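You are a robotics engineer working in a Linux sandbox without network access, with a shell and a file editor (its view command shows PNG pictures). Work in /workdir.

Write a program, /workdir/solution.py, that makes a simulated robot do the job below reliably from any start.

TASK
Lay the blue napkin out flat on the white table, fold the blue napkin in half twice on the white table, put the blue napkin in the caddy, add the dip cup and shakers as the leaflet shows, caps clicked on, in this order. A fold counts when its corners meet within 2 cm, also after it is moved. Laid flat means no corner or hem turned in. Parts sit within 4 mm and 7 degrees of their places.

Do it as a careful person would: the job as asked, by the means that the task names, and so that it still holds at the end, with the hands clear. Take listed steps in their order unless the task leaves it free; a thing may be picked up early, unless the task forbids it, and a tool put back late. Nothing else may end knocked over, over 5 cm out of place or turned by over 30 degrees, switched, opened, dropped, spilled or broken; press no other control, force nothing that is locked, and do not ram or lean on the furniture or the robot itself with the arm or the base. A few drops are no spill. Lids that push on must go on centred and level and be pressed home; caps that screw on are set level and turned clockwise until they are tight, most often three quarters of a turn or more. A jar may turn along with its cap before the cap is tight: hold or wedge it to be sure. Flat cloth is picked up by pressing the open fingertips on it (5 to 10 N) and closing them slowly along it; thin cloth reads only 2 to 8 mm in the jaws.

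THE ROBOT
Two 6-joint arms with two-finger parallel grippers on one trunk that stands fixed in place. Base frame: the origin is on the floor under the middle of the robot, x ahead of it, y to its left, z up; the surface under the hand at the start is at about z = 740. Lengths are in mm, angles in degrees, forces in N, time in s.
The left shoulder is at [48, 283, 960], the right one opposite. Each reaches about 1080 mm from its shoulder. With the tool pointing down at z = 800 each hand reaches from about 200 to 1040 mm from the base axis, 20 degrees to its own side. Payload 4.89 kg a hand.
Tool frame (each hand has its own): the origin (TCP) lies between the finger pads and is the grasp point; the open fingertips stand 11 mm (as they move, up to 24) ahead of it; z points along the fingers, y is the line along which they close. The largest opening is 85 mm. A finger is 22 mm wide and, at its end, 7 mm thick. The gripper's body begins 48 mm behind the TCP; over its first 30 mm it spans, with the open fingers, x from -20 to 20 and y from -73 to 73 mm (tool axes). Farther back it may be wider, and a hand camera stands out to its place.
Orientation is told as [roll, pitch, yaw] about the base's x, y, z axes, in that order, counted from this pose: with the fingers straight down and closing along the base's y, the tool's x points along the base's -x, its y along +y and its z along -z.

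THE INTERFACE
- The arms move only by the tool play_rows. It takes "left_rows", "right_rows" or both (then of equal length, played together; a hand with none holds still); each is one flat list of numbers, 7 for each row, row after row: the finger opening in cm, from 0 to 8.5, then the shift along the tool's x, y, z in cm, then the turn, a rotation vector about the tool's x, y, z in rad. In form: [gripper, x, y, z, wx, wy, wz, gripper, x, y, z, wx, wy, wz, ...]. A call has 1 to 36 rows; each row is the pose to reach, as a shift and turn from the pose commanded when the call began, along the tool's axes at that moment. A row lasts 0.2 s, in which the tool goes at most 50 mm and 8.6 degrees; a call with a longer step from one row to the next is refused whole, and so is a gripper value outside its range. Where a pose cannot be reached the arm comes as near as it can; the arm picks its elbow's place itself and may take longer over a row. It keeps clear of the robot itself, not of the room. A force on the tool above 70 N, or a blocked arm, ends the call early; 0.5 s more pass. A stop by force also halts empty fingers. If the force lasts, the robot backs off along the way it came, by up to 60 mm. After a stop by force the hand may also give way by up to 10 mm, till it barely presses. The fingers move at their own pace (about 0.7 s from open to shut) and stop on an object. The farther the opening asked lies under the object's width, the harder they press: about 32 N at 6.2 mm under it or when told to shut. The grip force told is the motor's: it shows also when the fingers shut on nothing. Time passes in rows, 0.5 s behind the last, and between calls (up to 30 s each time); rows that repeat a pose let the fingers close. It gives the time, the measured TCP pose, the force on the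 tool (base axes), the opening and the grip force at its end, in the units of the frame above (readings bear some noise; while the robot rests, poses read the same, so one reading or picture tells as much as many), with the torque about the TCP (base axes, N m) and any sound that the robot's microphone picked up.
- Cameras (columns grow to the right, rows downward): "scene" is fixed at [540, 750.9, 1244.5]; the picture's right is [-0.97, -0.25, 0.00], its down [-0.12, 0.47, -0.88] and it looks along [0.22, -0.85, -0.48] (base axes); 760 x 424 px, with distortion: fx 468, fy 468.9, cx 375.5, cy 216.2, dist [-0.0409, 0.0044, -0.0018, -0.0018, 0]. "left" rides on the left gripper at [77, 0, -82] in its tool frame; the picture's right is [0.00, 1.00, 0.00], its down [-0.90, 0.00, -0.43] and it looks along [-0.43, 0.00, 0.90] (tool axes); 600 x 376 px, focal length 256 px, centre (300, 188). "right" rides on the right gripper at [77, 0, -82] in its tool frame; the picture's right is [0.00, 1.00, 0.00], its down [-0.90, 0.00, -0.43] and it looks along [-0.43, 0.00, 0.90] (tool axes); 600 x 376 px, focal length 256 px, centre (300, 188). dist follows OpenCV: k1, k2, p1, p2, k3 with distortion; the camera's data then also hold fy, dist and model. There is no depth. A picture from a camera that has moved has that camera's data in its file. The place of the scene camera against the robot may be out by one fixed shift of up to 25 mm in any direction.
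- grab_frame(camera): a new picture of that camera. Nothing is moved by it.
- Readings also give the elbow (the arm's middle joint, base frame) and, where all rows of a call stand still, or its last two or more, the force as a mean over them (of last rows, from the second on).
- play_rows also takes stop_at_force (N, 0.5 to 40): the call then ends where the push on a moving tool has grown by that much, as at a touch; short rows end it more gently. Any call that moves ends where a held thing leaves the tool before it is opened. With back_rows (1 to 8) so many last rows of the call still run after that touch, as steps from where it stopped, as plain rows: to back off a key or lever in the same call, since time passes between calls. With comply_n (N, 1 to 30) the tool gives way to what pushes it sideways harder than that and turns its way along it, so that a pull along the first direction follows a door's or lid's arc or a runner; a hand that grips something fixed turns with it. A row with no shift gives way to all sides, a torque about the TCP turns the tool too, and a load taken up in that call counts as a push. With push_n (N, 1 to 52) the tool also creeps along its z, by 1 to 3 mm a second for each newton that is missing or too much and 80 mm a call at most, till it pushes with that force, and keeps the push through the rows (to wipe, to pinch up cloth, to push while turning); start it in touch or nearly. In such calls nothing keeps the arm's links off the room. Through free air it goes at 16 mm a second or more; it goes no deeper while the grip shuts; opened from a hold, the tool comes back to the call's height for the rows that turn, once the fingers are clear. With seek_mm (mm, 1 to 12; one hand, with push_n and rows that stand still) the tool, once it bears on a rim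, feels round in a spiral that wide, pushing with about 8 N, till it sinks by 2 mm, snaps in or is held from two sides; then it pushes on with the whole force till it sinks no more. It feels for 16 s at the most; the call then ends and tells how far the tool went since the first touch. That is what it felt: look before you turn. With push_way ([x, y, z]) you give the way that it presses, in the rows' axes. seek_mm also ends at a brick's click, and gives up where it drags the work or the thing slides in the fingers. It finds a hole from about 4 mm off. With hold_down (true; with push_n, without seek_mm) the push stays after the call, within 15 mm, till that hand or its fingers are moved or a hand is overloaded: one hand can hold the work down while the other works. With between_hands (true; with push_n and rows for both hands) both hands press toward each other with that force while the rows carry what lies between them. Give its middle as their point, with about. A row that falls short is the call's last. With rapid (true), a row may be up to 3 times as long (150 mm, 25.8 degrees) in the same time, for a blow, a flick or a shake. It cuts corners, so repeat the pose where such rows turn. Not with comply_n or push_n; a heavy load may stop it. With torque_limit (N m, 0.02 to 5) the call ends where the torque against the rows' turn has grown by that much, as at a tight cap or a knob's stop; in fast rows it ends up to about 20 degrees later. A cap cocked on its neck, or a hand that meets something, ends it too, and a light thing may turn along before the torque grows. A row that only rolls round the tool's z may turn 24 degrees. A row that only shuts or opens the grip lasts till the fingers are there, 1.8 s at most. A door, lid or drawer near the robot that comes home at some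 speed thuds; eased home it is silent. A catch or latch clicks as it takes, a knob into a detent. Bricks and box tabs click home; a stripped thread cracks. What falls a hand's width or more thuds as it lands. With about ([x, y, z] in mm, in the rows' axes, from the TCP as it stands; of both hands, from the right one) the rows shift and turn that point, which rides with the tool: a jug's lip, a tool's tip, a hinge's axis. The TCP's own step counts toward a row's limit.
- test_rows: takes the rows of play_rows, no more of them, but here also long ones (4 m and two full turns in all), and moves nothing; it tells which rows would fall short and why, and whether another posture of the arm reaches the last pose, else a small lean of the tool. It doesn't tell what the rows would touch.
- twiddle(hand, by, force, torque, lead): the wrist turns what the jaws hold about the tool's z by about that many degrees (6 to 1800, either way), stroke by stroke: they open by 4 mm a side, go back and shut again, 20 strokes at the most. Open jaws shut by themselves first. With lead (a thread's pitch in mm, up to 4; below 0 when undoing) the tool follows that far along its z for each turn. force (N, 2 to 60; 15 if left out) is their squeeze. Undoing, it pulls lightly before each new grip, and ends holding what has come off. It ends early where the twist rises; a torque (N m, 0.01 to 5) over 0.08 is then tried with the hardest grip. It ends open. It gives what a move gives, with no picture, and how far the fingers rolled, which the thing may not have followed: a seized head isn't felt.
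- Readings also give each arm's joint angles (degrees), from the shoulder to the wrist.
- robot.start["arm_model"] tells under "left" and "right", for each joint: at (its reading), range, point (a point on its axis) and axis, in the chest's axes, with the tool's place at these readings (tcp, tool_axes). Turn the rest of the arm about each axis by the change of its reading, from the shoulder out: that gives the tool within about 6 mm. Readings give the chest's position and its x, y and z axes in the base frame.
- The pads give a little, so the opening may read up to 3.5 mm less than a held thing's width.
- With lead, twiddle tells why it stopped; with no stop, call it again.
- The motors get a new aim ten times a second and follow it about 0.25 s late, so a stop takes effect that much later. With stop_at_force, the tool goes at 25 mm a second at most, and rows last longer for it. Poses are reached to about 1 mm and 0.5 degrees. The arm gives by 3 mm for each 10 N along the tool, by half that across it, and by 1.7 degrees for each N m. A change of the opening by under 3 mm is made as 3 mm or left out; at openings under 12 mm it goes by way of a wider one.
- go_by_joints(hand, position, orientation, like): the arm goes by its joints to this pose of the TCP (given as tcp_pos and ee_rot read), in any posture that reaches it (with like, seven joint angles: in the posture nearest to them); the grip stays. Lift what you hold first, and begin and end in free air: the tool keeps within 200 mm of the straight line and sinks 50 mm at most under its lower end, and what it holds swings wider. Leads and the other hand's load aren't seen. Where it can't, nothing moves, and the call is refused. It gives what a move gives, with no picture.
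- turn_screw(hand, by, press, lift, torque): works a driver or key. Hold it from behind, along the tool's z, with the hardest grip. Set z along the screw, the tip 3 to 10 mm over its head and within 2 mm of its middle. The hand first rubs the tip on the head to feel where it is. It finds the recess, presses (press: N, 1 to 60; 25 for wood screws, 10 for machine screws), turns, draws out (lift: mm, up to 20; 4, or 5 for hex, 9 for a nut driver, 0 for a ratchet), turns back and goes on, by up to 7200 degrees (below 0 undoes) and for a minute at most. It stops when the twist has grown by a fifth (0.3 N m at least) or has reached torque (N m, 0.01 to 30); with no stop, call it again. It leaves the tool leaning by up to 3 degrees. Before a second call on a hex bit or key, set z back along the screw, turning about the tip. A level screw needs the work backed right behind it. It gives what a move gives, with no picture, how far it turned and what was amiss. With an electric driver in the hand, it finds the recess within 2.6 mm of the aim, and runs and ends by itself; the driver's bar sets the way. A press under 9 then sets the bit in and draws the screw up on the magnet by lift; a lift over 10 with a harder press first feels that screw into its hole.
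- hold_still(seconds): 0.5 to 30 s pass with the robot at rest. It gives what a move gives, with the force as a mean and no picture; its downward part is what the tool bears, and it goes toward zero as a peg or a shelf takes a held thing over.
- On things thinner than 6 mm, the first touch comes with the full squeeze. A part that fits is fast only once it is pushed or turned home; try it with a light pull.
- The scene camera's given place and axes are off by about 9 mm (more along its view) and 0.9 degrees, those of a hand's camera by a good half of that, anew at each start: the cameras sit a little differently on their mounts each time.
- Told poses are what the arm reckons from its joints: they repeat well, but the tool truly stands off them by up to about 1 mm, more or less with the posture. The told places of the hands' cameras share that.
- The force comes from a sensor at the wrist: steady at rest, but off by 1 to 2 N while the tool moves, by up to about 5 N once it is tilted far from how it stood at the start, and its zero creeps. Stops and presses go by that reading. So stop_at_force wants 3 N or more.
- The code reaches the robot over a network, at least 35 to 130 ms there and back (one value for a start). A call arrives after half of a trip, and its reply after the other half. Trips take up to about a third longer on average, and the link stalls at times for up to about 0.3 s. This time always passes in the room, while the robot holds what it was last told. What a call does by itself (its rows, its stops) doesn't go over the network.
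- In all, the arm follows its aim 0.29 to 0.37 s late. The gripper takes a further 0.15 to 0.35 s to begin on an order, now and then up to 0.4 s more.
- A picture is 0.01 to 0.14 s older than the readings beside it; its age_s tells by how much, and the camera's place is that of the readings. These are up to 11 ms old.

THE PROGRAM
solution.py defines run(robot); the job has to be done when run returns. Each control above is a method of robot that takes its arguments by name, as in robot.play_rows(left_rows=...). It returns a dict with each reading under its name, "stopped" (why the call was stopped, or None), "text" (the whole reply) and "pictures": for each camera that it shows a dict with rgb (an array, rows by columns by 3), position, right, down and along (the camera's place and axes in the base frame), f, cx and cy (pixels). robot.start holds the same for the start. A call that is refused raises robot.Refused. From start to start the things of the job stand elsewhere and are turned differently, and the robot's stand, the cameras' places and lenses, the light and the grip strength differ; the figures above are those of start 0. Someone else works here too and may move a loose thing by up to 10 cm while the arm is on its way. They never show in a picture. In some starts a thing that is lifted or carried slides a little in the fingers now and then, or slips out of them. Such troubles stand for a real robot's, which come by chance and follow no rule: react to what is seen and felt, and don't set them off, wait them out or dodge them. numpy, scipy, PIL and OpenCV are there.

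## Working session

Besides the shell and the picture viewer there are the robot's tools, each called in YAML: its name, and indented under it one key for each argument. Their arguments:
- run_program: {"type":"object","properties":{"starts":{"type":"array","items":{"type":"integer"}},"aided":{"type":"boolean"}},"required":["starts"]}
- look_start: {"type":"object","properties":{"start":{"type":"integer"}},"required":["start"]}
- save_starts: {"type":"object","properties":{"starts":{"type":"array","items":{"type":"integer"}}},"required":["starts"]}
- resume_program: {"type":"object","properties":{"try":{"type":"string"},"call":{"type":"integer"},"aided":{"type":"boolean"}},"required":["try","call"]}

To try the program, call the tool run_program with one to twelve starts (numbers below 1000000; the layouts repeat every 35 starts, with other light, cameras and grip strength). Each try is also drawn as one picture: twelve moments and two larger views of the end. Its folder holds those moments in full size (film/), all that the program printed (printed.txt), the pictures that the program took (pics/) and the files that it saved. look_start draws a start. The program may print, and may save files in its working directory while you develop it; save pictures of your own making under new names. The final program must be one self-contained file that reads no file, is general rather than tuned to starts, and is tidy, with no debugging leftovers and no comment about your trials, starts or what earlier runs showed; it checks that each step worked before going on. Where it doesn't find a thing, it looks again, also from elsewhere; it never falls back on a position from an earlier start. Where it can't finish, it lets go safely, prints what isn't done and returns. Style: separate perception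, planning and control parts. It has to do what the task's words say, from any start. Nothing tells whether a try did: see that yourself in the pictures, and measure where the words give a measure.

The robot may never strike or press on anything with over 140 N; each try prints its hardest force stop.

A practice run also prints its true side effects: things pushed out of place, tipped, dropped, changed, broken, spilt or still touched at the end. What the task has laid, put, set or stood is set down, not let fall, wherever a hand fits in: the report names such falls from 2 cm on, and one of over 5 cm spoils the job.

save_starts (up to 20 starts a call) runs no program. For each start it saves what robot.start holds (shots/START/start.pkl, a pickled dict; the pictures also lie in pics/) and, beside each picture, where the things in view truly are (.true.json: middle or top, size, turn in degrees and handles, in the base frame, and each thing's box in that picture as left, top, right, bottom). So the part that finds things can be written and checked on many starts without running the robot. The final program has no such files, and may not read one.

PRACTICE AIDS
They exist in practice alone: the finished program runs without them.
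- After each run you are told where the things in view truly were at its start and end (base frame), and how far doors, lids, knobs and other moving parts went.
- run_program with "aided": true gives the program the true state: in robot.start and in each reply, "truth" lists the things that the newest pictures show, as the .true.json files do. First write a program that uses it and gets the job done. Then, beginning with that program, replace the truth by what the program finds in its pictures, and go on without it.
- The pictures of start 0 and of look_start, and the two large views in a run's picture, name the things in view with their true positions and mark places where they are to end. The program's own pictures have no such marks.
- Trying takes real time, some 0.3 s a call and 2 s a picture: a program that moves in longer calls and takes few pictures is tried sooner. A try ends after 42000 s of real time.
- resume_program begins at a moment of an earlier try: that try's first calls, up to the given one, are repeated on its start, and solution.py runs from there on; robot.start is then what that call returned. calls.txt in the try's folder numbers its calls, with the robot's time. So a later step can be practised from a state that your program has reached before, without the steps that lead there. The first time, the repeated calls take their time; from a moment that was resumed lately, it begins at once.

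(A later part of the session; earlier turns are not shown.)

View /workdir/dev/a.jpg

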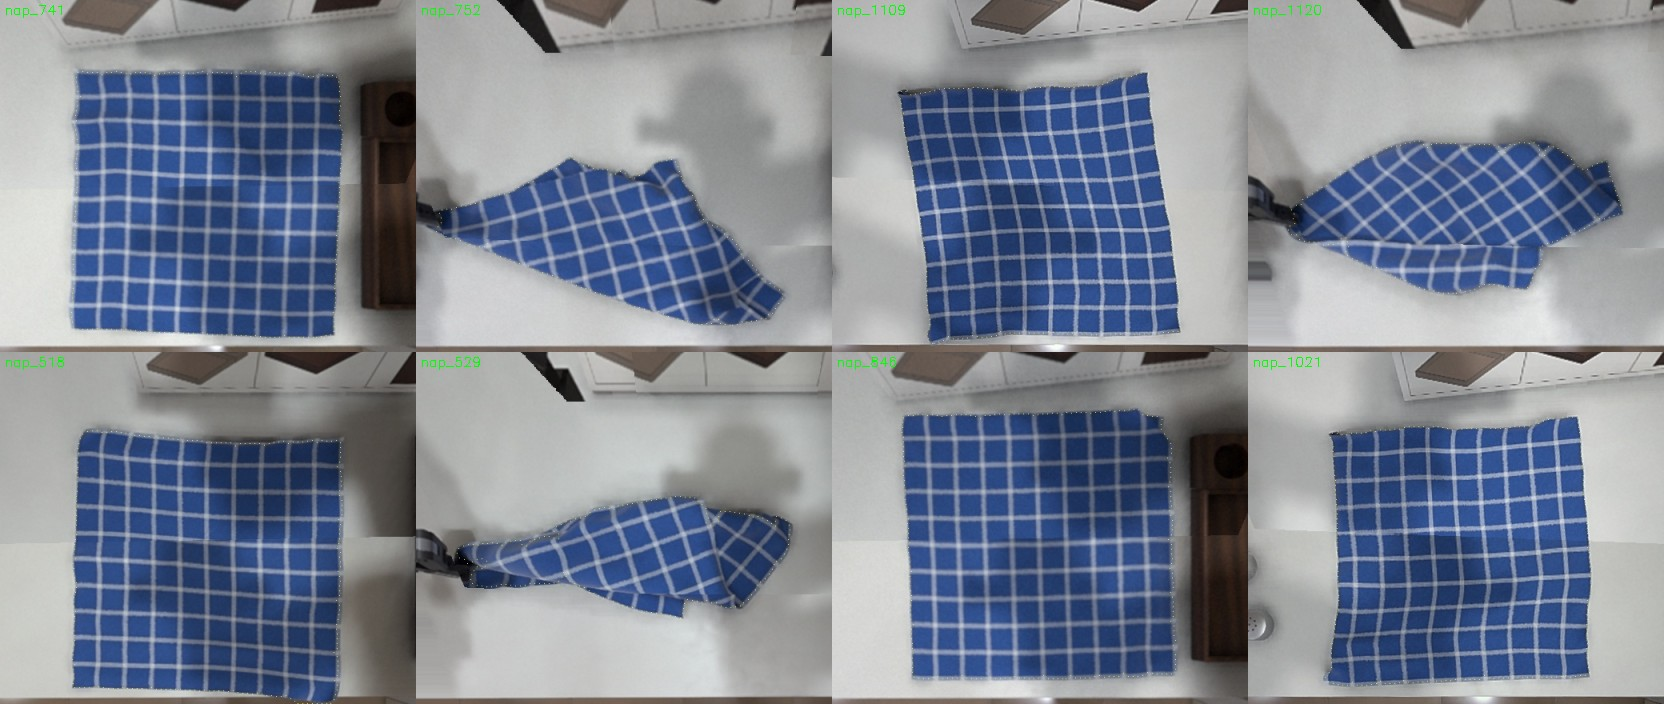

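```bash
cd /workdir && wc -l src/*.py && cat src/a_head.py && cat src/c_planning.py
```

```text
  159 src/a_head.py
  466 src/b_perception.py
  370 src/c_planning.py
  570 src/d_control.py
  182 src/e_job.py
 1747 total
"""Lay the napkin flat, fold it twice, put it in the caddy, add the cup and the capped shakers.

Lengths are in mm and angles in degrees, in the robot's base frame.
The parts of this file: geometry, perception, planning, control, the job.
"""
import itertools
from collections import Counter
from dataclasses import dataclass, replace

import cv2
import numpy as np
from scipy.ndimage import map_coordinates, maximum_filter1d, uniform_filter1d
from scipy.optimize import least_squares
from scipy.spatial.transform import Rotation

HANDS = ("left", "right")
SIDE = {"left": 1, "right": -1}
OTHER = {"left": "right", "right": "left"}
TABLE_Z = 740.0
OPEN = 85.0

NAPKIN_SIDE = 333.0
STRIPE_PITCH = 33.2
STRIPE_HALF_WIDTH = 2.5

CADDY_HALF = np.array([140.0, 108.0])
CADDY_TOP = TABLE_Z + 27
TRAY_MIDDLE = (-32.0, 0.0)
TRAY_HALF = 102.0
TRAY_FLOOR = TABLE_Z + 5
WELL_FLOOR = TABLE_Z + 8

CUP, SALT, PEPPER, CAP = "dip cup", "salt shaker", "pepper shaker", "shaker cap"
KINDS = (CUP, SALT, PEPPER, CAP, CAP)
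HEIGHT = {CUP: 44.0, SALT: 70.0, PEPPER: 70.0, CAP: 16.0}
PART_RADIUS = 20.0
CAP_FOOT = WELL_FLOOR + 60

# The leaflet's order and places, in the caddy's frame (x towards the wells).
WELLS = {CUP: (108.0, 0.0), SALT: (108.0, 74.0), PEPPER: (108.0, -74.0)}


class Setback(Exception):
    """A step did not work; it can be tried again after a new look."""


class GiveUp(Exception):
    """The job cannot be finished."""


# --------------------------------------------------------------------------------------
# Geometry
# --------------------------------------------------------------------------------------

def vec(*numbers):
    return np.array(numbers, float)


def norm(v):
    return np.linalg.norm(v, axis=-1)


def unit(v):
    return v / np.maximum(norm(v), 1e-9)[..., None]


def left_of(v):
    return np.stack([-v[..., 1], v[..., 0]], -1)


def heading(degrees):
    angle = np.radians(degrees)
    return np.stack([np.cos(angle), np.sin(angle)], -1)


def bearing(v):
    """The direction of v, from -90 to 270."""
    return 90 + np.degrees(np.arctan2(-v[0], v[1]))


def at_height(xy, z):
    xy = np.asarray(xy, float)
    return np.concatenate([xy, np.broadcast_to(z, xy.shape[:-1])[..., None]], -1)


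def turn(rotation_vector):
    return Rotation.from_rotvec(np.radians(rotation_vector)).as_matrix()


FINGERS_DOWN = np.diag([-1.0, 1.0, -1.0])


@dataclass(frozen=True)
class Pose:
    """A hand's pose: turned by yaw about the vertical, then tilted about a level axis."""

    xy: np.ndarray
    z: float
    yaw: float = 0.0
    opening: float = OPEN
    tilt: np.ndarray = (0.0, 0.0)

    @classmethod
    def from_numbers(cls, n):
        return cls(n[:2], n[2], n[3], n[4], n[5:])

    def numbers(self):
        return vec(*self.xy, self.z, self.yaw, self.opening, *self.tilt)

    def position(self):
        return vec(*self.xy, self.z)

    def axes(self):
        return turn([*self.tilt, 0]) @ turn([0, 0, self.yaw]) @ FINGERS_DOWN

    def but(self, **changes):
        return replace(self, **changes)

    def raised(self, by):
        return self.but(z=self.z + by)

    def backed_off(self, by):
        x, y, z = self.position() - by * self.axes()[:, 2]
        return self.but(xy=vec(x, y), z=z)


def steps(start, end, count):
    """Evenly spaced poses from one to the other, both included."""
    return [Pose.from_numbers(n) for n in np.linspace(start.numbers(), end.numbers(), count + 1)]


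@dataclass
class Caddy:
    middle: np.ndarray
    angle: float

    def to_base(self, local):
        local, ahead = np.asarray(local, float), heading(self.angle)
        return self.middle + local[..., :1] * ahead + local[..., 1:] * left_of(ahead)

    def to_local(self, xy):
        ahead = heading(self.angle)
        return (xy - self.middle) @ np.stack([ahead, left_of(ahead)], 1)

    def distance(self, xy):
        return norm(np.maximum(abs(self.to_local(xy)) - CADDY_HALF, 0))


@dataclass(eq=False)
class Part:
    kind: str
    xy: np.ndarray
    foot: float = TABLE_Z

    @property
    def top(self):
        return self.foot + HEIGHT[self.kind]


# --------------------------------------------------------------------------------------
# Planning
# --------------------------------------------------------------------------------------

ARM_BASE = {hand: vec(60, 420 * SIDE[hand], 960) for hand in HANDS}
REST = {hand: Pose(vec(420, 430 * SIDE[hand]), 1020) for hand in HANDS}
CAMERA = vec(77, 0, -82)
FINGERTIP = 22.0
TRAVEL_Z = 890.0

GRIP_HEIGHT = {CUP: 45.0, SALT: 48.0, PEPPER: 48.0, CAP: 24.5}
AROUND_PART = 58.0
ON_PART = 34.0
SEATING_YAW = 90.0

PINCH_Z = TABLE_Z + 29
PINCH_WIDTH = 41.0
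HEM_DEPTH = 13.0
HEM_INSET = 30.0
TOP_LAYER_DEPTH = 28.0
NAPKIN_MARGIN = 10.0
OVERHANG = 26.0
EDGE_SLANT = 48.0
SHUT_TIP = 24.0
PAD_MIDDLE = 13.0
V = dict(w2=70, wf=41, depth=9, force=9, over=26, inset=18, skew=10, way=0)


@dataclass
class Table:
    front: float
    left_end: float
    work_y: float

    @property
    def back(self):
        """The far side of the strip in which the napkin is worked."""
        return self.front + NAPKIN_MARGIN + NAPKIN_SIDE

    def spot(self, depth, aside=0.0):
        return vec(self.front + depth, self.work_y + aside)

    def is_in_the_way(self, part):
        return part.xy[1] < self.work_y + 290

    def is_by_leaflet(self, xy):
        return (xy[..., 0] > self.back) & (xy[..., 1] < self.work_y + 135)


def wrist_joints(hand, pose):
    """Where the arm's three wrist joints are, from the forearm's end to the hand."""
    pointing = pose.axes()[:, 2]
    last = pose.position() - 242 * pointing
    x, y, _ = last - ARM_BASE[hand]
    swing = np.arctan2(y, x) + SIDE[hand] * np.arcsin(127 / max(np.hypot(x, y), 127))
    aside = at_height(left_of(heading(np.degrees(swing))), 0.0)
    middle = last - 100 * unit(np.cross(pointing, aside))
    return np.array([middle + 127 * SIDE[hand] * aside, middle, last])


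def within_reach(hand, pose):
    """Whether the upper arm and forearm together span the way to the wrist."""
    return norm(wrist_joints(hand, pose)[0] - ARM_BASE[hand]) < 806


def arms_clear(poses):
    left, right = (wrist_joints(hand, poses[hand]) for hand in HANDS)
    return norm(left[:, None] - right).min() > 140


def made_reachable(hand, pose):
    """The pose, leant away from the shoulder and then drawn in, no more than is needed."""
    outward = unit(pose.xy - ARM_BASE[hand][:2])
    for step in range(80):
        candidate = pose.but(tilt=pose.tilt - left_of(outward) * 2 * min(step, 18),
                             xy=pose.xy - outward * 10 * max(step - 18, 0))
        if within_reach(hand, candidate):
            break
    return candidate


def nearer_hand(xy):
    return "left" if xy[1] > 0 else "right"


def viewing_pose(xy, distance, slant, yaw=0.0):
    """A pose whose camera sees this spot of the table clear of the fingers."""
    ahead = heading(yaw)
    pose = Pose(xy, TABLE_Z, yaw, tilt=left_of(ahead) * (15.5 - slant))
    down, forward = heading(slant)
    position = pose.position() - distance * at_height(ahead * forward, -down) - pose.axes() @ CAMERA
    return pose.but(xy=position[:2], z=position[2])


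def closing_along(direction, preferred=0.0):
    """The yaw nearest to the preferred one at which the fingers close along this direction."""
    return (bearing(direction) - preferred) % 180 - 90 + preferred


def hand_frame(offsets, yaw):
    """Distances across the fingers and along their closing line."""
    return abs(offsets @ np.stack([heading(yaw), left_of(heading(yaw))], 1))


def finger_room(scene, part, xy, yaw):
    """The gap round the open hand, were it to grip the part at this spot."""
    grip_z = part.foot + GRIP_HEIGHT[part.kind]
    boxes = ((grip_z - FINGERTIP, (11, AROUND_PART / 2 + 10)), (grip_z + 8, (20, 68)))
    gaps = [norm(np.maximum(hand_frame(other.xy - xy, yaw) - half, 0)) - PART_RADIUS
            for other in scene.parts if other is not part
            for bottom, half in boxes if other.top > bottom - 5]
    tips = xy + np.array([a * 11 * heading(yaw) + b * left_of(heading(yaw))
                          for a in (-1, 0, 1) for b in (-37, -25, 25, 37)])
    if part.foot < TRAY_FLOOR:
        gaps.append(scene.caddy.distance(tips).min())
    if scene.napkin:
        gaps.append(scene.napkin.distance(tips).min())
    return min(gaps + [30.0])


def plan_grip_yaw(scene, part):
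    """The yaw with most room for the fingers, or None if the part is hemmed in."""
    yaw = max(range(-90, 91, 5), key=lambda a: finger_room(scene, part, part.xy, a) - abs(a) / 30)
    return yaw if finger_room(scene, part, part.xy, yaw) > 2 else None


def can_pick(hand, xy):
    return within_reach(hand, Pose(xy, TRAVEL_Z))


def plan_free_spot(scene, part, yaw, spots, liked):
    """The spot with most room round it; among roomy ones, the nearest to the liked one."""
    def room(xy):
        gaps = [norm(other.xy - xy) for other in scene.parts if other is not part]
        gaps.append(scene.napkin.distance(xy[None])[0] + 25 if scene.napkin else np.inf)
        return min(gaps + [95, 55 + 4 * finger_room(scene, part, xy, yaw)])

    return max(spots, key=lambda xy: room(xy) - 0.02 * norm(xy - liked))


def plan_parking(scene, part, yaw):
    table = scene.table
    spots = Area((table.front + 45, table.work_y + 325), (table.front + 400, table.left_end - 38), 12)
    reached = [xy for xy in spots.cells.reshape(-1, 2) if can_pick("left", xy)]
    return plan_free_spot(scene, part, yaw, reached, part.xy)


def plan_relay(scene, part, yaw):
    """A spot that both hands reach."""
    table = scene.table
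    spots = Area(table.spot(110, -130), table.spot(230, 130), 20).cells.reshape(-1, 2)
    reached = [xy for xy in spots if all(can_pick(hand, xy) for hand in HANDS)]
    return plan_free_spot(scene, part, yaw, reached, table.spot(170, -80))


def clear_height(scene, part, points, yaw):
    """The lowest height at which the carried part's foot and the hand pass these points."""
    height = np.where(scene.caddy.distance(points) < 45, CADDY_TOP, TABLE_Z)
    if scene.napkin:
        near = scene.napkin.distance(points) < 35
        height = np.maximum(height, np.where(near, TABLE_Z + 58, TABLE_Z))
    for other in scene.parts:
        if other is not part:
            local = hand_frame(points - other.xy, yaw)
            for half, below in (((42, 56), 0), ((48, 88), GRIP_HEIGHT[part.kind] + 8)):
                near = (local < half).all(-1)
                height = np.maximum(height, np.where(near, other.top - below, TABLE_Z))
    return height + 13


def plan_carry(scene, part, hand, goal, yaw):
    """A low way to the goal, round things rather than over them: points and foot heights."""
    def way(via):
        corners = (part.xy, via, goal)
        points = np.vstack([np.linspace(a, b, int(norm(b - a) / 20) + 2)[:-1]
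                            for a, b in zip(corners, corners[1:])] + [goal])
        return points, maximum_filter1d(clear_height(scene, part, points, yaw), 3)

    table = scene.table
    low, high = np.minimum(part.xy, goal) - 120, np.maximum(part.xy, goal) + 120
    low[0], high[0] = table.front + 35, table.back - 50
    high[1] = min(high[1], table.left_end - 35)
    vias = [xy for xy in Area(low, high, 35).cells.reshape(-1, 2) if can_pick(hand, xy)]
    return min(map(way, [(part.xy + goal) / 2] + vias), key=lambda w: (w[1] - TABLE_Z + 10).sum())


def can_pinch(scene, hand, pose):
    """Whether the fingers land on the table there, with the hand clear of everything else."""
    table = scene.table
    ahead, aside = abs(heading(pose.yaw))
    tips, body = 11 * ahead + (pose.opening / 2 + 7) * aside, 20 * ahead + 73 * aside
    x, y = pose.xy
    before_leaflet = (x + tips < table.back + 12 and x + body < table.back + 42
                      or y > table.work_y + 200)
    return (x > table.front + 5 and before_leaflet
            and within_reach(hand, pose.raised(30))
            and scene.caddy.distance(pose.xy) > pose.opening / 2 + 22
            and all(norm(part.xy - pose.xy) > 65 for part in scene.parts))


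def tip_pinch(napkin, tip):
    inward = napkin.inward(tip)
    return Pose(tip + 12 * inward, PINCH_Z + 4, closing_along(inward), 36)


def plan_tip_pinch(scene, hand, merit, avoid=()):
    """The pinch at the outline's point of highest merit that the hand can get at, or None."""
    napkin = scene.napkin
    for tip in napkin.outline[np.argsort(-merit)][::3]:
        if all(norm(tip - spot) > 50 for spot in avoid):
            pose = tip_pinch(napkin, tip)
            if can_pinch(scene, hand, pose):
                return pose
    return None


def side_corner_merit(napkin, held):
    """For a napkin dragged out from one point: how far each outline point stands out sideways."""
    reach = norm(napkin.outline - held)
    trailing = napkin.outline[reach.argmax()]
    sideways = abs((napkin.outline - trailing) @ left_of(unit(held - trailing)))
    return sideways + 3 * napkin.sharpness() - 5 * np.maximum(220 - reach, 0)


def plan_hem_pinches(scene):
    """Two-handed pinches across the napkin's hems; long ones facing the robot come first.

    Where the napkin is mostly doubled, both fingers go on the cloth to take the top layer alone.
    """
    napkin, plans = scene.napkin, []
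    depth = HEM_DEPTH if napkin.cover > 0.57 else TOP_LAYER_DEPTH
    facing_bonus = np.clip(250 * (1 - napkin.cover), 10, 50)
    for start, end in napkin.hems():
        along = unit(end - start)
        inward = left_of(along)
        spots = [napkin.edge_point(xy, -inward) + depth * inward
                 for xy in (start + HEM_INSET * along, end - HEM_INSET * along)]
        for left, right in (spots, spots[::-1]):
            askew = bearing(left - right) - 90
            poses = {hand: Pose(xy, PINCH_Z, closing_along(inward, askew / 2 - 20 * SIDE[hand]), 38)
                     for hand, xy in zip(HANDS, (left, right))}
            if (abs(askew) < 105 and arms_clear(poses)
                    and all(can_pinch(scene, hand, pose) for hand, pose in poses.items())):
                plans.append((norm(end - start) + facing_bonus * inward[0], poses))
    plans.sort(key=lambda plan: -plan[0])
    return [poses for _, poses in plans]


def plan_pull(scene):
    """Ways that pull an open napkin up to the table's front, if it's far off."""
    napkin = scene.napkin
    near_right, _, _, near_left = napkin.corners()
    wipes = {}
    for hand, share in zip(HANDS, (0.85, 0.15)):
        hem = napkin.edge_point(near_right + share * (near_left - near_right), -napkin.ahead)
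        start = Pose(hem + 35 * napkin.ahead, PINCH_Z, 0.0, PINCH_WIDTH)
        spare = max(hem[0] - scene.table.front - NAPKIN_MARGIN, 0)
        wipes[hand] = steps(start, start.but(xy=start.xy - (spare, 0)), 10)
    return wipes if max(norm(way[0].xy - way[-1].xy) for way in wipes.values()) > 8 else None


def plan_stroke(scene, hand, mark):
    """A way on which the fingers spread and one of them sweeps out over the hem."""
    start = Pose(mark.place - np.clip(2 * mark.short + 18, 40, 76) * mark.outward, PINCH_Z,
                 closing_along(mark.outward, -20 * SIDE[hand]), 0)
    for held_back in range(0, 17, 4):
        end = start.but(xy=mark.place - (38 + held_back) * mark.outward, opening=80)
        if can_pinch(scene, hand, end):
            return steps(start, end, 10)
    return None


def plan_smoothing(scene, marks, strokes):
    """Strokes for the worst curls, one for each hand if both fit. Counts them in `strokes`."""
    wipes = {}
    for index in sorted(range(len(marks)), key=lambda i: -marks[i].short / (1 + strokes[i])):
        mark = marks[index]
        if mark.short < 6 or strokes[index] >= 2:
            continue
        if mark.place[0] > scene.table.back + 8 and not wipes and plan_pull(scene):
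            return plan_pull(scene)
        hand = nearer_hand(mark.place - scene.napkin.middle)
        stroke = hand not in wipes and plan_stroke(scene, hand, mark)
        if stroke and wipes:
            beside = wipes[OTHER[hand]][-1]
            if (norm(beside.xy - stroke[-1].xy) < 215
                    or not arms_clear({hand: stroke[-1], OTHER[hand]: beside})):
                continue
        if stroke:
            wipes[hand] = stroke
            strokes[index] += 1
    return wipes


def plan_first_fold(napkin):
    """Pinches on the middles of the left and right hems."""
    return {hand: Pose(end - HEM_DEPTH * outward, PINCH_Z,
                       closing_along(left_of(outward), -90 * SIDE[hand]), PINCH_WIDTH)
            for hand, (end, outward) in zip(HANDS, napkin.crease_ends(False))}


def crease_hand(table):
    """The hand that reaches over the other for the second fold with more room between them."""
    return OTHER[nearer_hand(table.spot(0))]


def plan_second_fold(napkin, far_hand):
    """Pinches on the middles of the crease and of the open side, wide enough for both layers."""
    (crease, ahead), (hems, _) = napkin.crease_ends(True)
    yaw, lean = bearing(ahead), 6 * left_of(ahead)
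    return {far_hand: Pose(crease - 10 * ahead, PINCH_Z, yaw - 180 * SIDE[far_hand], V["wf"], lean),
            OTHER[far_hand]: Pose(hems + V["depth"] * ahead, PINCH_Z, yaw, V["w2"], -lean)}


def plan_turn_about(napkin, table):
    """Pressed fingers turn the folded napkin about and slide its last crease over the table's edge."""
    start = Pose(napkin.middle, PINCH_Z - 4, bearing(napkin.ahead) + 90, 80)
    turned = start.but(xy=table.spot(135), yaw=-90.0)
    return steps(start, turned, 26) + steps(turned, turned.but(xy=table.spot(napkin.size[0] / 2 - V["over"])), 7)


def plan_edge_grips(napkin, table):
    """Slanted hands at the ends of the overhanging crease, one finger over it and one under."""
    grips = {}
    for hand, side in SIDE.items():
        end = napkin.edge_point(vec(table.front + 15, napkin.middle[1] + side * napkin.size[1] / 2), vec(0, side))
        tip = Pose(vec(table.front - 5, end[1] - V["inset"] * side), TABLE_Z + 4, -90 * side, 60,
                   (-6 * side, -EDGE_SLANT))
        grips[hand] = tip.backed_off(SHUT_TIP)
    return grips


def plan_stowing(caddy, grips):
    """Ways that lift the napkin by its crease and draw it over the caddy's near wall into the tray.

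    The left hand leans as far as it must to reach the tray.
    """
    held = {hand: grip.backed_off(-PAD_MIDDLE) for hand, grip in grips.items()}
    middle, span = (held["left"].xy + held["right"].xy) / 2, norm(held["left"].xy - held["right"].xy)
    stations = [(middle + (ahead, 0), z, 0, slant) for ahead, z, slant in
                ((15, 810, -EDGE_SLANT), (50, 890, -15), (40, 940, 0))]
    stations += [(caddy.to_base((x, 6)), z, caddy.angle, 0) for x, z in
                 ((-189, 940), (-199, 850), (-149, 805), (-69, 790), (1, 776), (36, 766))]
    ways = {hand: [] for hand in HANDS}
    for (xy, z, angle, slant), (hand, side) in itertools.product(stations, SIDE.items()):
        pads = Pose(xy + side * span / 2 * heading(90 + angle), z, angle - 90 * side, 0)
        for lean in range(6, 60, 2):
            pose = pads.but(tilt=(-lean * side, slant - (lean - 6) / 3)).backed_off(PAD_MIDDLE)
            if within_reach(hand, pose):
                break
        ways[hand].append(pose)
    return ways


def plan_top_pinch(scene, hand, avoid):
    """A pinch with both fingers on the cloth, which takes its top layer alone; None if none fits."""
    napkin, caddy = scene.napkin, scene.caddy
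    spots = Area(napkin.middle - 200, napkin.middle + 200, 10).cells.reshape(-1, 2)
    spots = spots[napkin.distance(spots) == 0]
    depths = norm(spots[:, None] - napkin.outline).min(1)
    for xy in spots[np.argsort(abs(depths - 40) + 0.1 * spots[:, 0])]:
        if any(norm(xy - spot) < 30 for spot in avoid):
            continue
        pose = Pose(xy, PINCH_Z + 12, 0.0, 30)
        in_tray = abs(caddy.to_local(xy) - TRAY_MIDDLE).max() < TRAY_HALF - 40
        if in_tray and within_reach(hand, pose.raised(150)) or can_pinch(scene, hand, pose):
            return pose
    return None
```

```bash
cd /workdir && cat src/e_job.py && cat dev/v6.py && cat dev/wrap.py && cat dev/build.sh
```

```text
# --------------------------------------------------------------------------------------
# The job
# --------------------------------------------------------------------------------------

ROUNDS = 16


class Job:
    def __init__(self, robot):
        self.arms = Arms(robot)
        self.scene = Scene(self.arms)
        self.cloth = ClothHandling(self.arms, self.scene)
        self.parts = PartHandling(self.arms, self.scene)
        self.hem_lays = 0
        self.to_do = ["the napkin folded in the caddy"] + [f"the {kind} seated" for kind in WELLS]
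        self.to_do += [f"the cap on the {kind}" for kind in (SALT, PEPPER)]

    def persist(self, step, handling, tries):
        """Repeat a step until it reports success, putting things down after each setback."""
        for _ in range(tries):
            try:
                if step():
                    return
            except Setback as setback:
                print(f"trying again: {setback}")
                self.make_safe(handling)
        raise GiveUp(f"{tries} tries were not enough for {self.to_do[0]}")

    @staticmethod
    def make_safe(handling):
        for _ in range(3):
            try:
                return handling.recover()
            except Setback as setback:
                print(f"while letting go: {setback}")

    def clear_work_area(self):
        """Stand aside the parts that the napkin would sweep. True once a look finds none."""
        scene = self.scene
        scene.see_napkin()
        all_found = scene.see_parts(everywhere=False)
        moved = False
        while True:
            in_the_way = [part for part in scene.parts if scene.table.is_in_the_way(part)]
            free = [part for part in in_the_way if plan_grip_yaw(scene, part) is not None]
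            if not free:
                break
            part = max(free, key=lambda p: p.xy[1])
            if not can_pick("left", part.xy):
                self.parts.shift("right", part, plan_relay)
            self.parts.shift("left", part, plan_parking)
            moved = True
        covering = scene.napkin.middle[1] > scene.table.work_y + 100
        if covering and (in_the_way or not all_found) and not moved:
            self.persist(self.uncover_parts, self.cloth, 4)
            return False
        return not moved

    def uncover_parts(self):
        self.scene.see_napkin()
        self.cloth.bring_to_middle()
        return True

    def smooth_hems(self):
        """Stroke out the hems of an open napkin where they curl. True if it then lies flat."""
        scene, strokes, covers = self.scene, Counter(), []
        while scene.napkin.is_open():
            covers.append(scene.napkin.cover)
            marks = scene.napkin.hem_marks()
            wipes = plan_smoothing(scene, marks, strokes)
            gaining = len(covers) <= 4 or max(covers[-4:]) > max(covers[:-4]) + 0.004
            dragged_off = abs(scene.napkin.middle[1] - scene.table.work_y) > 65
            if not (wipes and gaining) or dragged_off:
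                return max(mark.short for mark in marks) < 9 and covers[-1] > 0.965
            self.cloth.wipe(wipes)
            scene.see_napkin()
        return False

    def lay_flat(self):
        """One round of spreading. True if the napkin lies flat and ready for folding."""
        scene = self.scene
        if scene.see_napkin().ahead[0] > 0.95 and self.smooth_hems():
            pinches = plan_first_fold(scene.napkin)
            if all(can_pinch(scene, hand, pose) for hand, pose in pinches.items()):
                return True
        for pinches in plan_hem_pinches(scene)[:6] if self.hem_lays < 4 else ():
            if self.arms.can_reach(pinches):
                self.hem_lays += 1
                self.cloth.lay_by_hem(pinches)
                return False
        self.hem_lays = 0
        self.cloth.shake_out()
        return False

    def fold_and_stow(self):
        scene, cloth, half = self.scene, self.cloth, NAPKIN_SIDE / 2
        self.persist(self.lay_flat, cloth, ROUNDS)
        crease_side = cloth.fold_first()
        if not scene.see_napkin().fills_rectangle(NAPKIN_SIDE, half, 14):
            raise Setback("the first fold's corners do not meet")
        cloth.fold_second(crease_side)
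        if not scene.see_napkin(TABLE_Z + 6).fills_rectangle(half, half, 16):
            raise Setback("the second fold's corners do not meet")
        self.arms.rest("left")
        scene.see_caddy()
        cloth.lay_in_tray(crease_side)
        scene.napkin = None
        napkin = find_napkin([scene.look("right", viewing_pose(scene.caddy.to_base(TRAY_MIDDLE), 330, 5))],
                             scene.napkin_area(scene.caddy.middle[1]), TRAY_FLOOR + 6)
        if not napkin or abs(scene.caddy.to_local(napkin.outline) - TRAY_MIDDLE).max() > TRAY_HALF + 2:
            raise Setback("the napkin is not inside the tray")
        if not napkin.fills_rectangle(half, half, 18):
            raise Setback("the folds have come apart")
        return True

    def loose_part(self, kind):
        """A part of this kind that stands on the table with room to grip it."""
        scene = self.scene
        for look_again in (False, True):
            if look_again:
                scene.see_parts()
            loose = [part for part in scene.parts if part.kind == kind and part not in scene.seated]
            if loose:
                part = min(loose, key=lambda p: (plan_grip_yaw(scene, p) is None, p.xy[1]))
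                return part
        raise Setback(f"the {kind} was not found")

    def place(self, kind, well, rim, seat):
        """Set a part of this kind on its seat in or over the well, and see that it sits there."""
        scene = self.scene
        part = self.loose_part(kind)
        try:
            self.parts.bring_near(part)
            scene.see_caddy()
            self.parts.insert(part, scene.caddy.to_base(well), rim, seat)
            scene.see_caddy()
            part.xy = self.parts.see_at(kind, scene.caddy.to_base(well), seat)
            if part.xy is None:
                raise Setback(f"the {kind} is not seen in its place")
        except Setback:
            scene.parts = [p for p in scene.parts if p.kind != kind or p in scene.seated]
            raise
        scene.seated.append(part)
        return True

    def click_on(self, well, snaps_before):
        """Press the cap over this well home, unless it has snapped already."""
        if self.arms.snaps_heard == snaps_before:
            self.scene.see_caddy()
            cap = self.parts.see_at(CAP, self.scene.caddy.to_base(well), CAP_FOOT)
            if cap is None:
                raise Setback("the cap is not seen on its shaker")
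            self.parts.press_cap(cap)
        return self.arms.snaps_heard > snaps_before

    def finish(self, step, handling, tries):
        self.persist(step, handling, tries)
        print("done:", self.to_do.pop(0))

    def carry_out(self):
        self.arms.rest()
        self.scene.calibrate()
        self.persist(self.clear_work_area, self.parts, 8)
        self.finish(self.fold_and_stow, self.cloth, 5)
        self.scene.see_parts()
        for kind, well in WELLS.items():
            self.finish(lambda: self.place(kind, well, CADDY_TOP, WELL_FLOOR), self.parts, 5)
        for kind in (SALT, PEPPER):
            snaps, neck = self.arms.snaps_heard, WELL_FLOOR + HEIGHT[kind]
            self.persist(lambda: self.place(CAP, WELLS[kind], neck, CAP_FOOT), self.parts, 5)
            self.finish(lambda: self.click_on(WELLS[kind], snaps), self.parts, 3)
        self.arms.rest()


def run(robot):
    job = Job(robot)
    try:
        job.carry_out()
    except (GiveUp, Setback) as reason:
        job.make_safe(job.parts)
        job.make_safe(job.cloth)
        print(f"stopped: {reason}. Not done: {', '.join(job.to_do) or 'withdrawing the hands'}")
import json as _js, pickle as _pk
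CYCLES=3
def _K():
    t=_S['truth'].get('blue napkin'); return t and t[0]['own_corners']
def _meas(n):
    _pk.dump(dict(outline=n.outline,light=n.light.astype(np.uint8),low=n.area.low),open('n_%d.pkl'%_S['n'],'wb'))
    return dict(K=_K(),call=_S['n'],cover=round(n.cover,3),size=n.size.round(1).tolist(),mid=n.middle.round(1).tolist(),ahead=n.ahead.tolist(),top=_S['truth']['blue napkin'][0]['top_z'])
def choose(rng):
    p=lambda *o:o[rng.integers(len(o))]
    w=p(60,72)
    return dict(w2=w,wf=p(40,w),depth=p(9,14),tilt2=p(0,25),release=32,tiltT=p(0,25),force=9)
def print(*a): log('>>',*a)
_W=[]
_sh=ClothHandling.shut
def _sh2(self,hands,**k):
    _sh(self,hands,**k); _W.append({h:self.arms.width(h) for h in hands})
ClothHandling.shut=_sh2
_lg=ClothHandling.let_go
def _lg2(self,hands,*a):
    _W.append({h:self.arms.width(h) for h in hands}); _lg(self,hands,*a)
ClothHandling.let_go=_lg2
def custom(robot):
    job=Job(robot); s=job.scene; c=job.cloth; rng=np.random.default_rng(_S['key'])
    job.arms.rest(); s.calibrate(); job.persist(job.clear_work_area,job.parts,8)
    for k in range(CYCLES):
        V.update(choose(rng)); R=dict(V=dict(V)); job.hem_lays=0; n0=_S['clock']
        try:
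            if k: job.persist(lambda:(s.see_napkin(),c.bring_to_middle(True),True)[2],c,4)
            job.persist(job.lay_flat,c,12); R['flat']=_meas(s.napkin); R['side']=SIDE[crease_hand(s.table)]; R['tflat']=_S['clock']-n0
            R['p1']={h:p.xy.tolist() for h,p in plan_first_fold(s.napkin).items()}; c.fold_first(); R['F1']=_meas(s.see_napkin(744))
            far=crease_hand(s.table); R['p2']=[p.xy.tolist() for p in plan_second_fold(s.napkin,far).values()]; c.fold_second(); R['w2']=[w[h] for h in (far,OTHER[far]) for w in _W[-2:]]
            R['F2']=_meas(s.see_folded(s.table.spot(140),746))
            if s.napkin.cover<.275 and s.napkin.size.max()<190:
                job.arms.rest('left'); s.see_caddy(); c.take_by_crease(); c.lay_in_tray(); R['wT']=[w['right'] for w in _W[-2:]]
                R['T']=_meas(s.see_folded(s.caddy.to_base(TRAY_MIDDLE),TRAY_FLOOR+6)); R['caddy']=s.caddy.middle.tolist()
        except (Setback,GiveUp) as e:
            log('>> CYCLE',e); R['err']=str(e)[:60]; job.make_safe(c)
        open('cycles.jsonl','a').write(_js.dumps(R)+'\n')


# ---- dev logging
import time as _t, traceback as _tb, builtins as _b, os as _os
_T0=_t.time(); _S={'clock':0,'n':0,'truth':{}, 'pic':0}
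_f=open('log.txt','a')
np.set_printoptions(precision=1,suppress=True,linewidth=250)
def log(*a):
    _b.print('[%d c%d %ds]'%(_S['clock'],_S['n'],_t.time()-_T0),*a,file=_f); _f.flush()
def print(*a):
    _b.print(*a); log('>>',*a)
def _nt():
    t=_S['truth'].get('blue napkin')
    if not t: return ''
    K=np.array(t[0]['own_corners']); D=norm(K[:,None]-K[None])
    return 'TRUE open %.2f top %d K %s near %s max %.0f'%(t[0]['lies_open'],t[0]['top_z'],K.astype(int).tolist(),np.sort(D,1)[:,1].round().astype(int).tolist(),D.max())
class _R:
    def __init__(s,r): s.r=r; s.start=r.start; s.Refused=r.Refused
    def __getattr__(s,k):
        f=getattr(s.r,k)
        def g(**kw):
            rep=f(**kw); _S['n']+=1; _S['clock']=rep.get('clock',_S['clock']) or _S['clock']
            T={}
            for t in rep.get('truth') or []:
                if 'centre' in t: T.setdefault(t['name'],[]).append(t)
            _S['truth'].update(T)
            if k=='grab_frame': _S['pic']+=1
            for l in rep['text'].split('\n'):
                if not l.startswith(('left_','right_','chest','clock','left joints','right joints','truth','every row')) and 'hardest press' not in l and 'stops so far' not in l and k!='grab_frame' and 'as much as was asked' not in l and l.strip(): log('   note:',k,l[:200])
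            return rep
        return g
def _trace(cls,name,after=None):
    f=getattr(cls,name)
    def g(self,*a,**k):
        r=f(self,*a,**k)
        log(name,*(after(self,r,*a,**k) if after else ()))
        return r
    setattr(cls,name,g)
def _err(kind,xy):
    T=_S['truth'].get(kind)
    if not T or xy is None: return ''
    t=min(T,key=lambda t:norm(np.array(t['centre'][:2])-xy)); return 'err%s z%d tilt%s'%(xy-t['centre'][:2],t['centre'][2],t['tilt'])
_fn=find_napkin
def find_napkin(views,area,*a):
    n=_fn(views,area,*a)
    if n is not None:
        log('napkin',n.middle,'size',n.size,'ang %.0f'%np.degrees(np.arcsin(n.ahead[1])),'sides',n.sides(),'cover %.3f'%(n.cover),_nt())
        P,W=map(np.array,zip(*(v.from_above(area,*(a or (742,))) for v in views)))
        im=np.take_along_axis(P,W.argmax(0)[None,:,:,None],0)[0].clip(0,255).astype(np.uint8)[:,:,::-1].copy()
        for p in (n.outline[::6]-area.low).astype(int): im[p[0],p[1]]=(0,255,255)
        c=int(np.clip(n.middle[1]-area.low[1]-260,0,im.shape[1]-520))
        cv2.imwrite('nap_%03d.jpg'%_S['n'],im[:460,c:c+520][::-1,::-1])
    return n
_pp=pinpoint
def pinpoint(view,part,within):
    r=_pp(view,part,within); log('pinpoint',part.kind,r,_err(part.kind,r)); return r
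_trace(Scene,'calibrate',lambda s,r:(s.caddy,s.table,s.mounts))
_trace(Scene,'see_caddy',lambda s,r:(s.caddy.middle,round(s.caddy.angle,2)))
_trace(Scene,'see_parts',lambda s,r,**k:(r,s.table.left_end,[(p.kind[:3],*p.xy.astype(int).tolist()) for p in s.parts]))
_trace(ClothHandling,'pinch',lambda s,r,p,*a,**k:[(h,s.arms.pose(h).xy,round(q.yaw),s.arms.width(h)) for h,q in p.items()])
for _n in('lay_by_hem','shake_out','fold','lay_in_tray','heap_in_middle','recover'): _trace(ClothHandling,_n)
_trace(ClothHandling,'wipe',lambda s,r,w:[(h,a[0].xy,a[-1].xy,round(a[0].yaw)) for h,a in w.items()])
_trace(ClothHandling,'shut',lambda s,r,hs,**k:[(h,s.arms.width(h)) for h in hs])
_hm=Napkin.hem_marks
def _hm2(s):
    M=_hm(s); g=np.array([m.short for m in M]).round().astype(int); log('   marks far',g[:6],'near',g[6:12],'left',g[12:16],'right',g[16:20],'corners',g[20:]); return M
Napkin.hem_marks=_hm2
_trace(ClothHandling,'pull_taut',lambda s,r,*a:(round(r),))
_trace(PartHandling,'set_down',lambda s,r,h,p,g,y:(h,p.kind,g,y,_err(p.kind,g)))
_trace(PartHandling,'insert',lambda s,r,p,xy,*a:(p.kind,_err(p.kind,xy)))
_trace(PartHandling,'press_cap',lambda s,r,xy:(s.arms.snaps_heard,_err(CAP,xy)))
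_run=run
def run(robot):
    _S['key']=int(round(robot.start['left_tcp_pos'][0]*10))
    if 'variant' in globals(): variant(_S['key'])
    try: (globals().get('custom') or _run)(_R(robot))
    except Exception:
        log(_tb.format_exc()); _b.print('EXC')
    log('END',_nt())
#!/bin/bash
# usage: build.sh [final | extra dev files]
cd /workdir
if [ "$1" == final ]; then cat src/[a-e]_*.py > solution.py; else cat src/[a-e]_*.py dev/wrap.py "$@" > solution.py; fi
python3 -c "import ast;ast.parse(open('solution.py').read())"; wc -l solution.py
```

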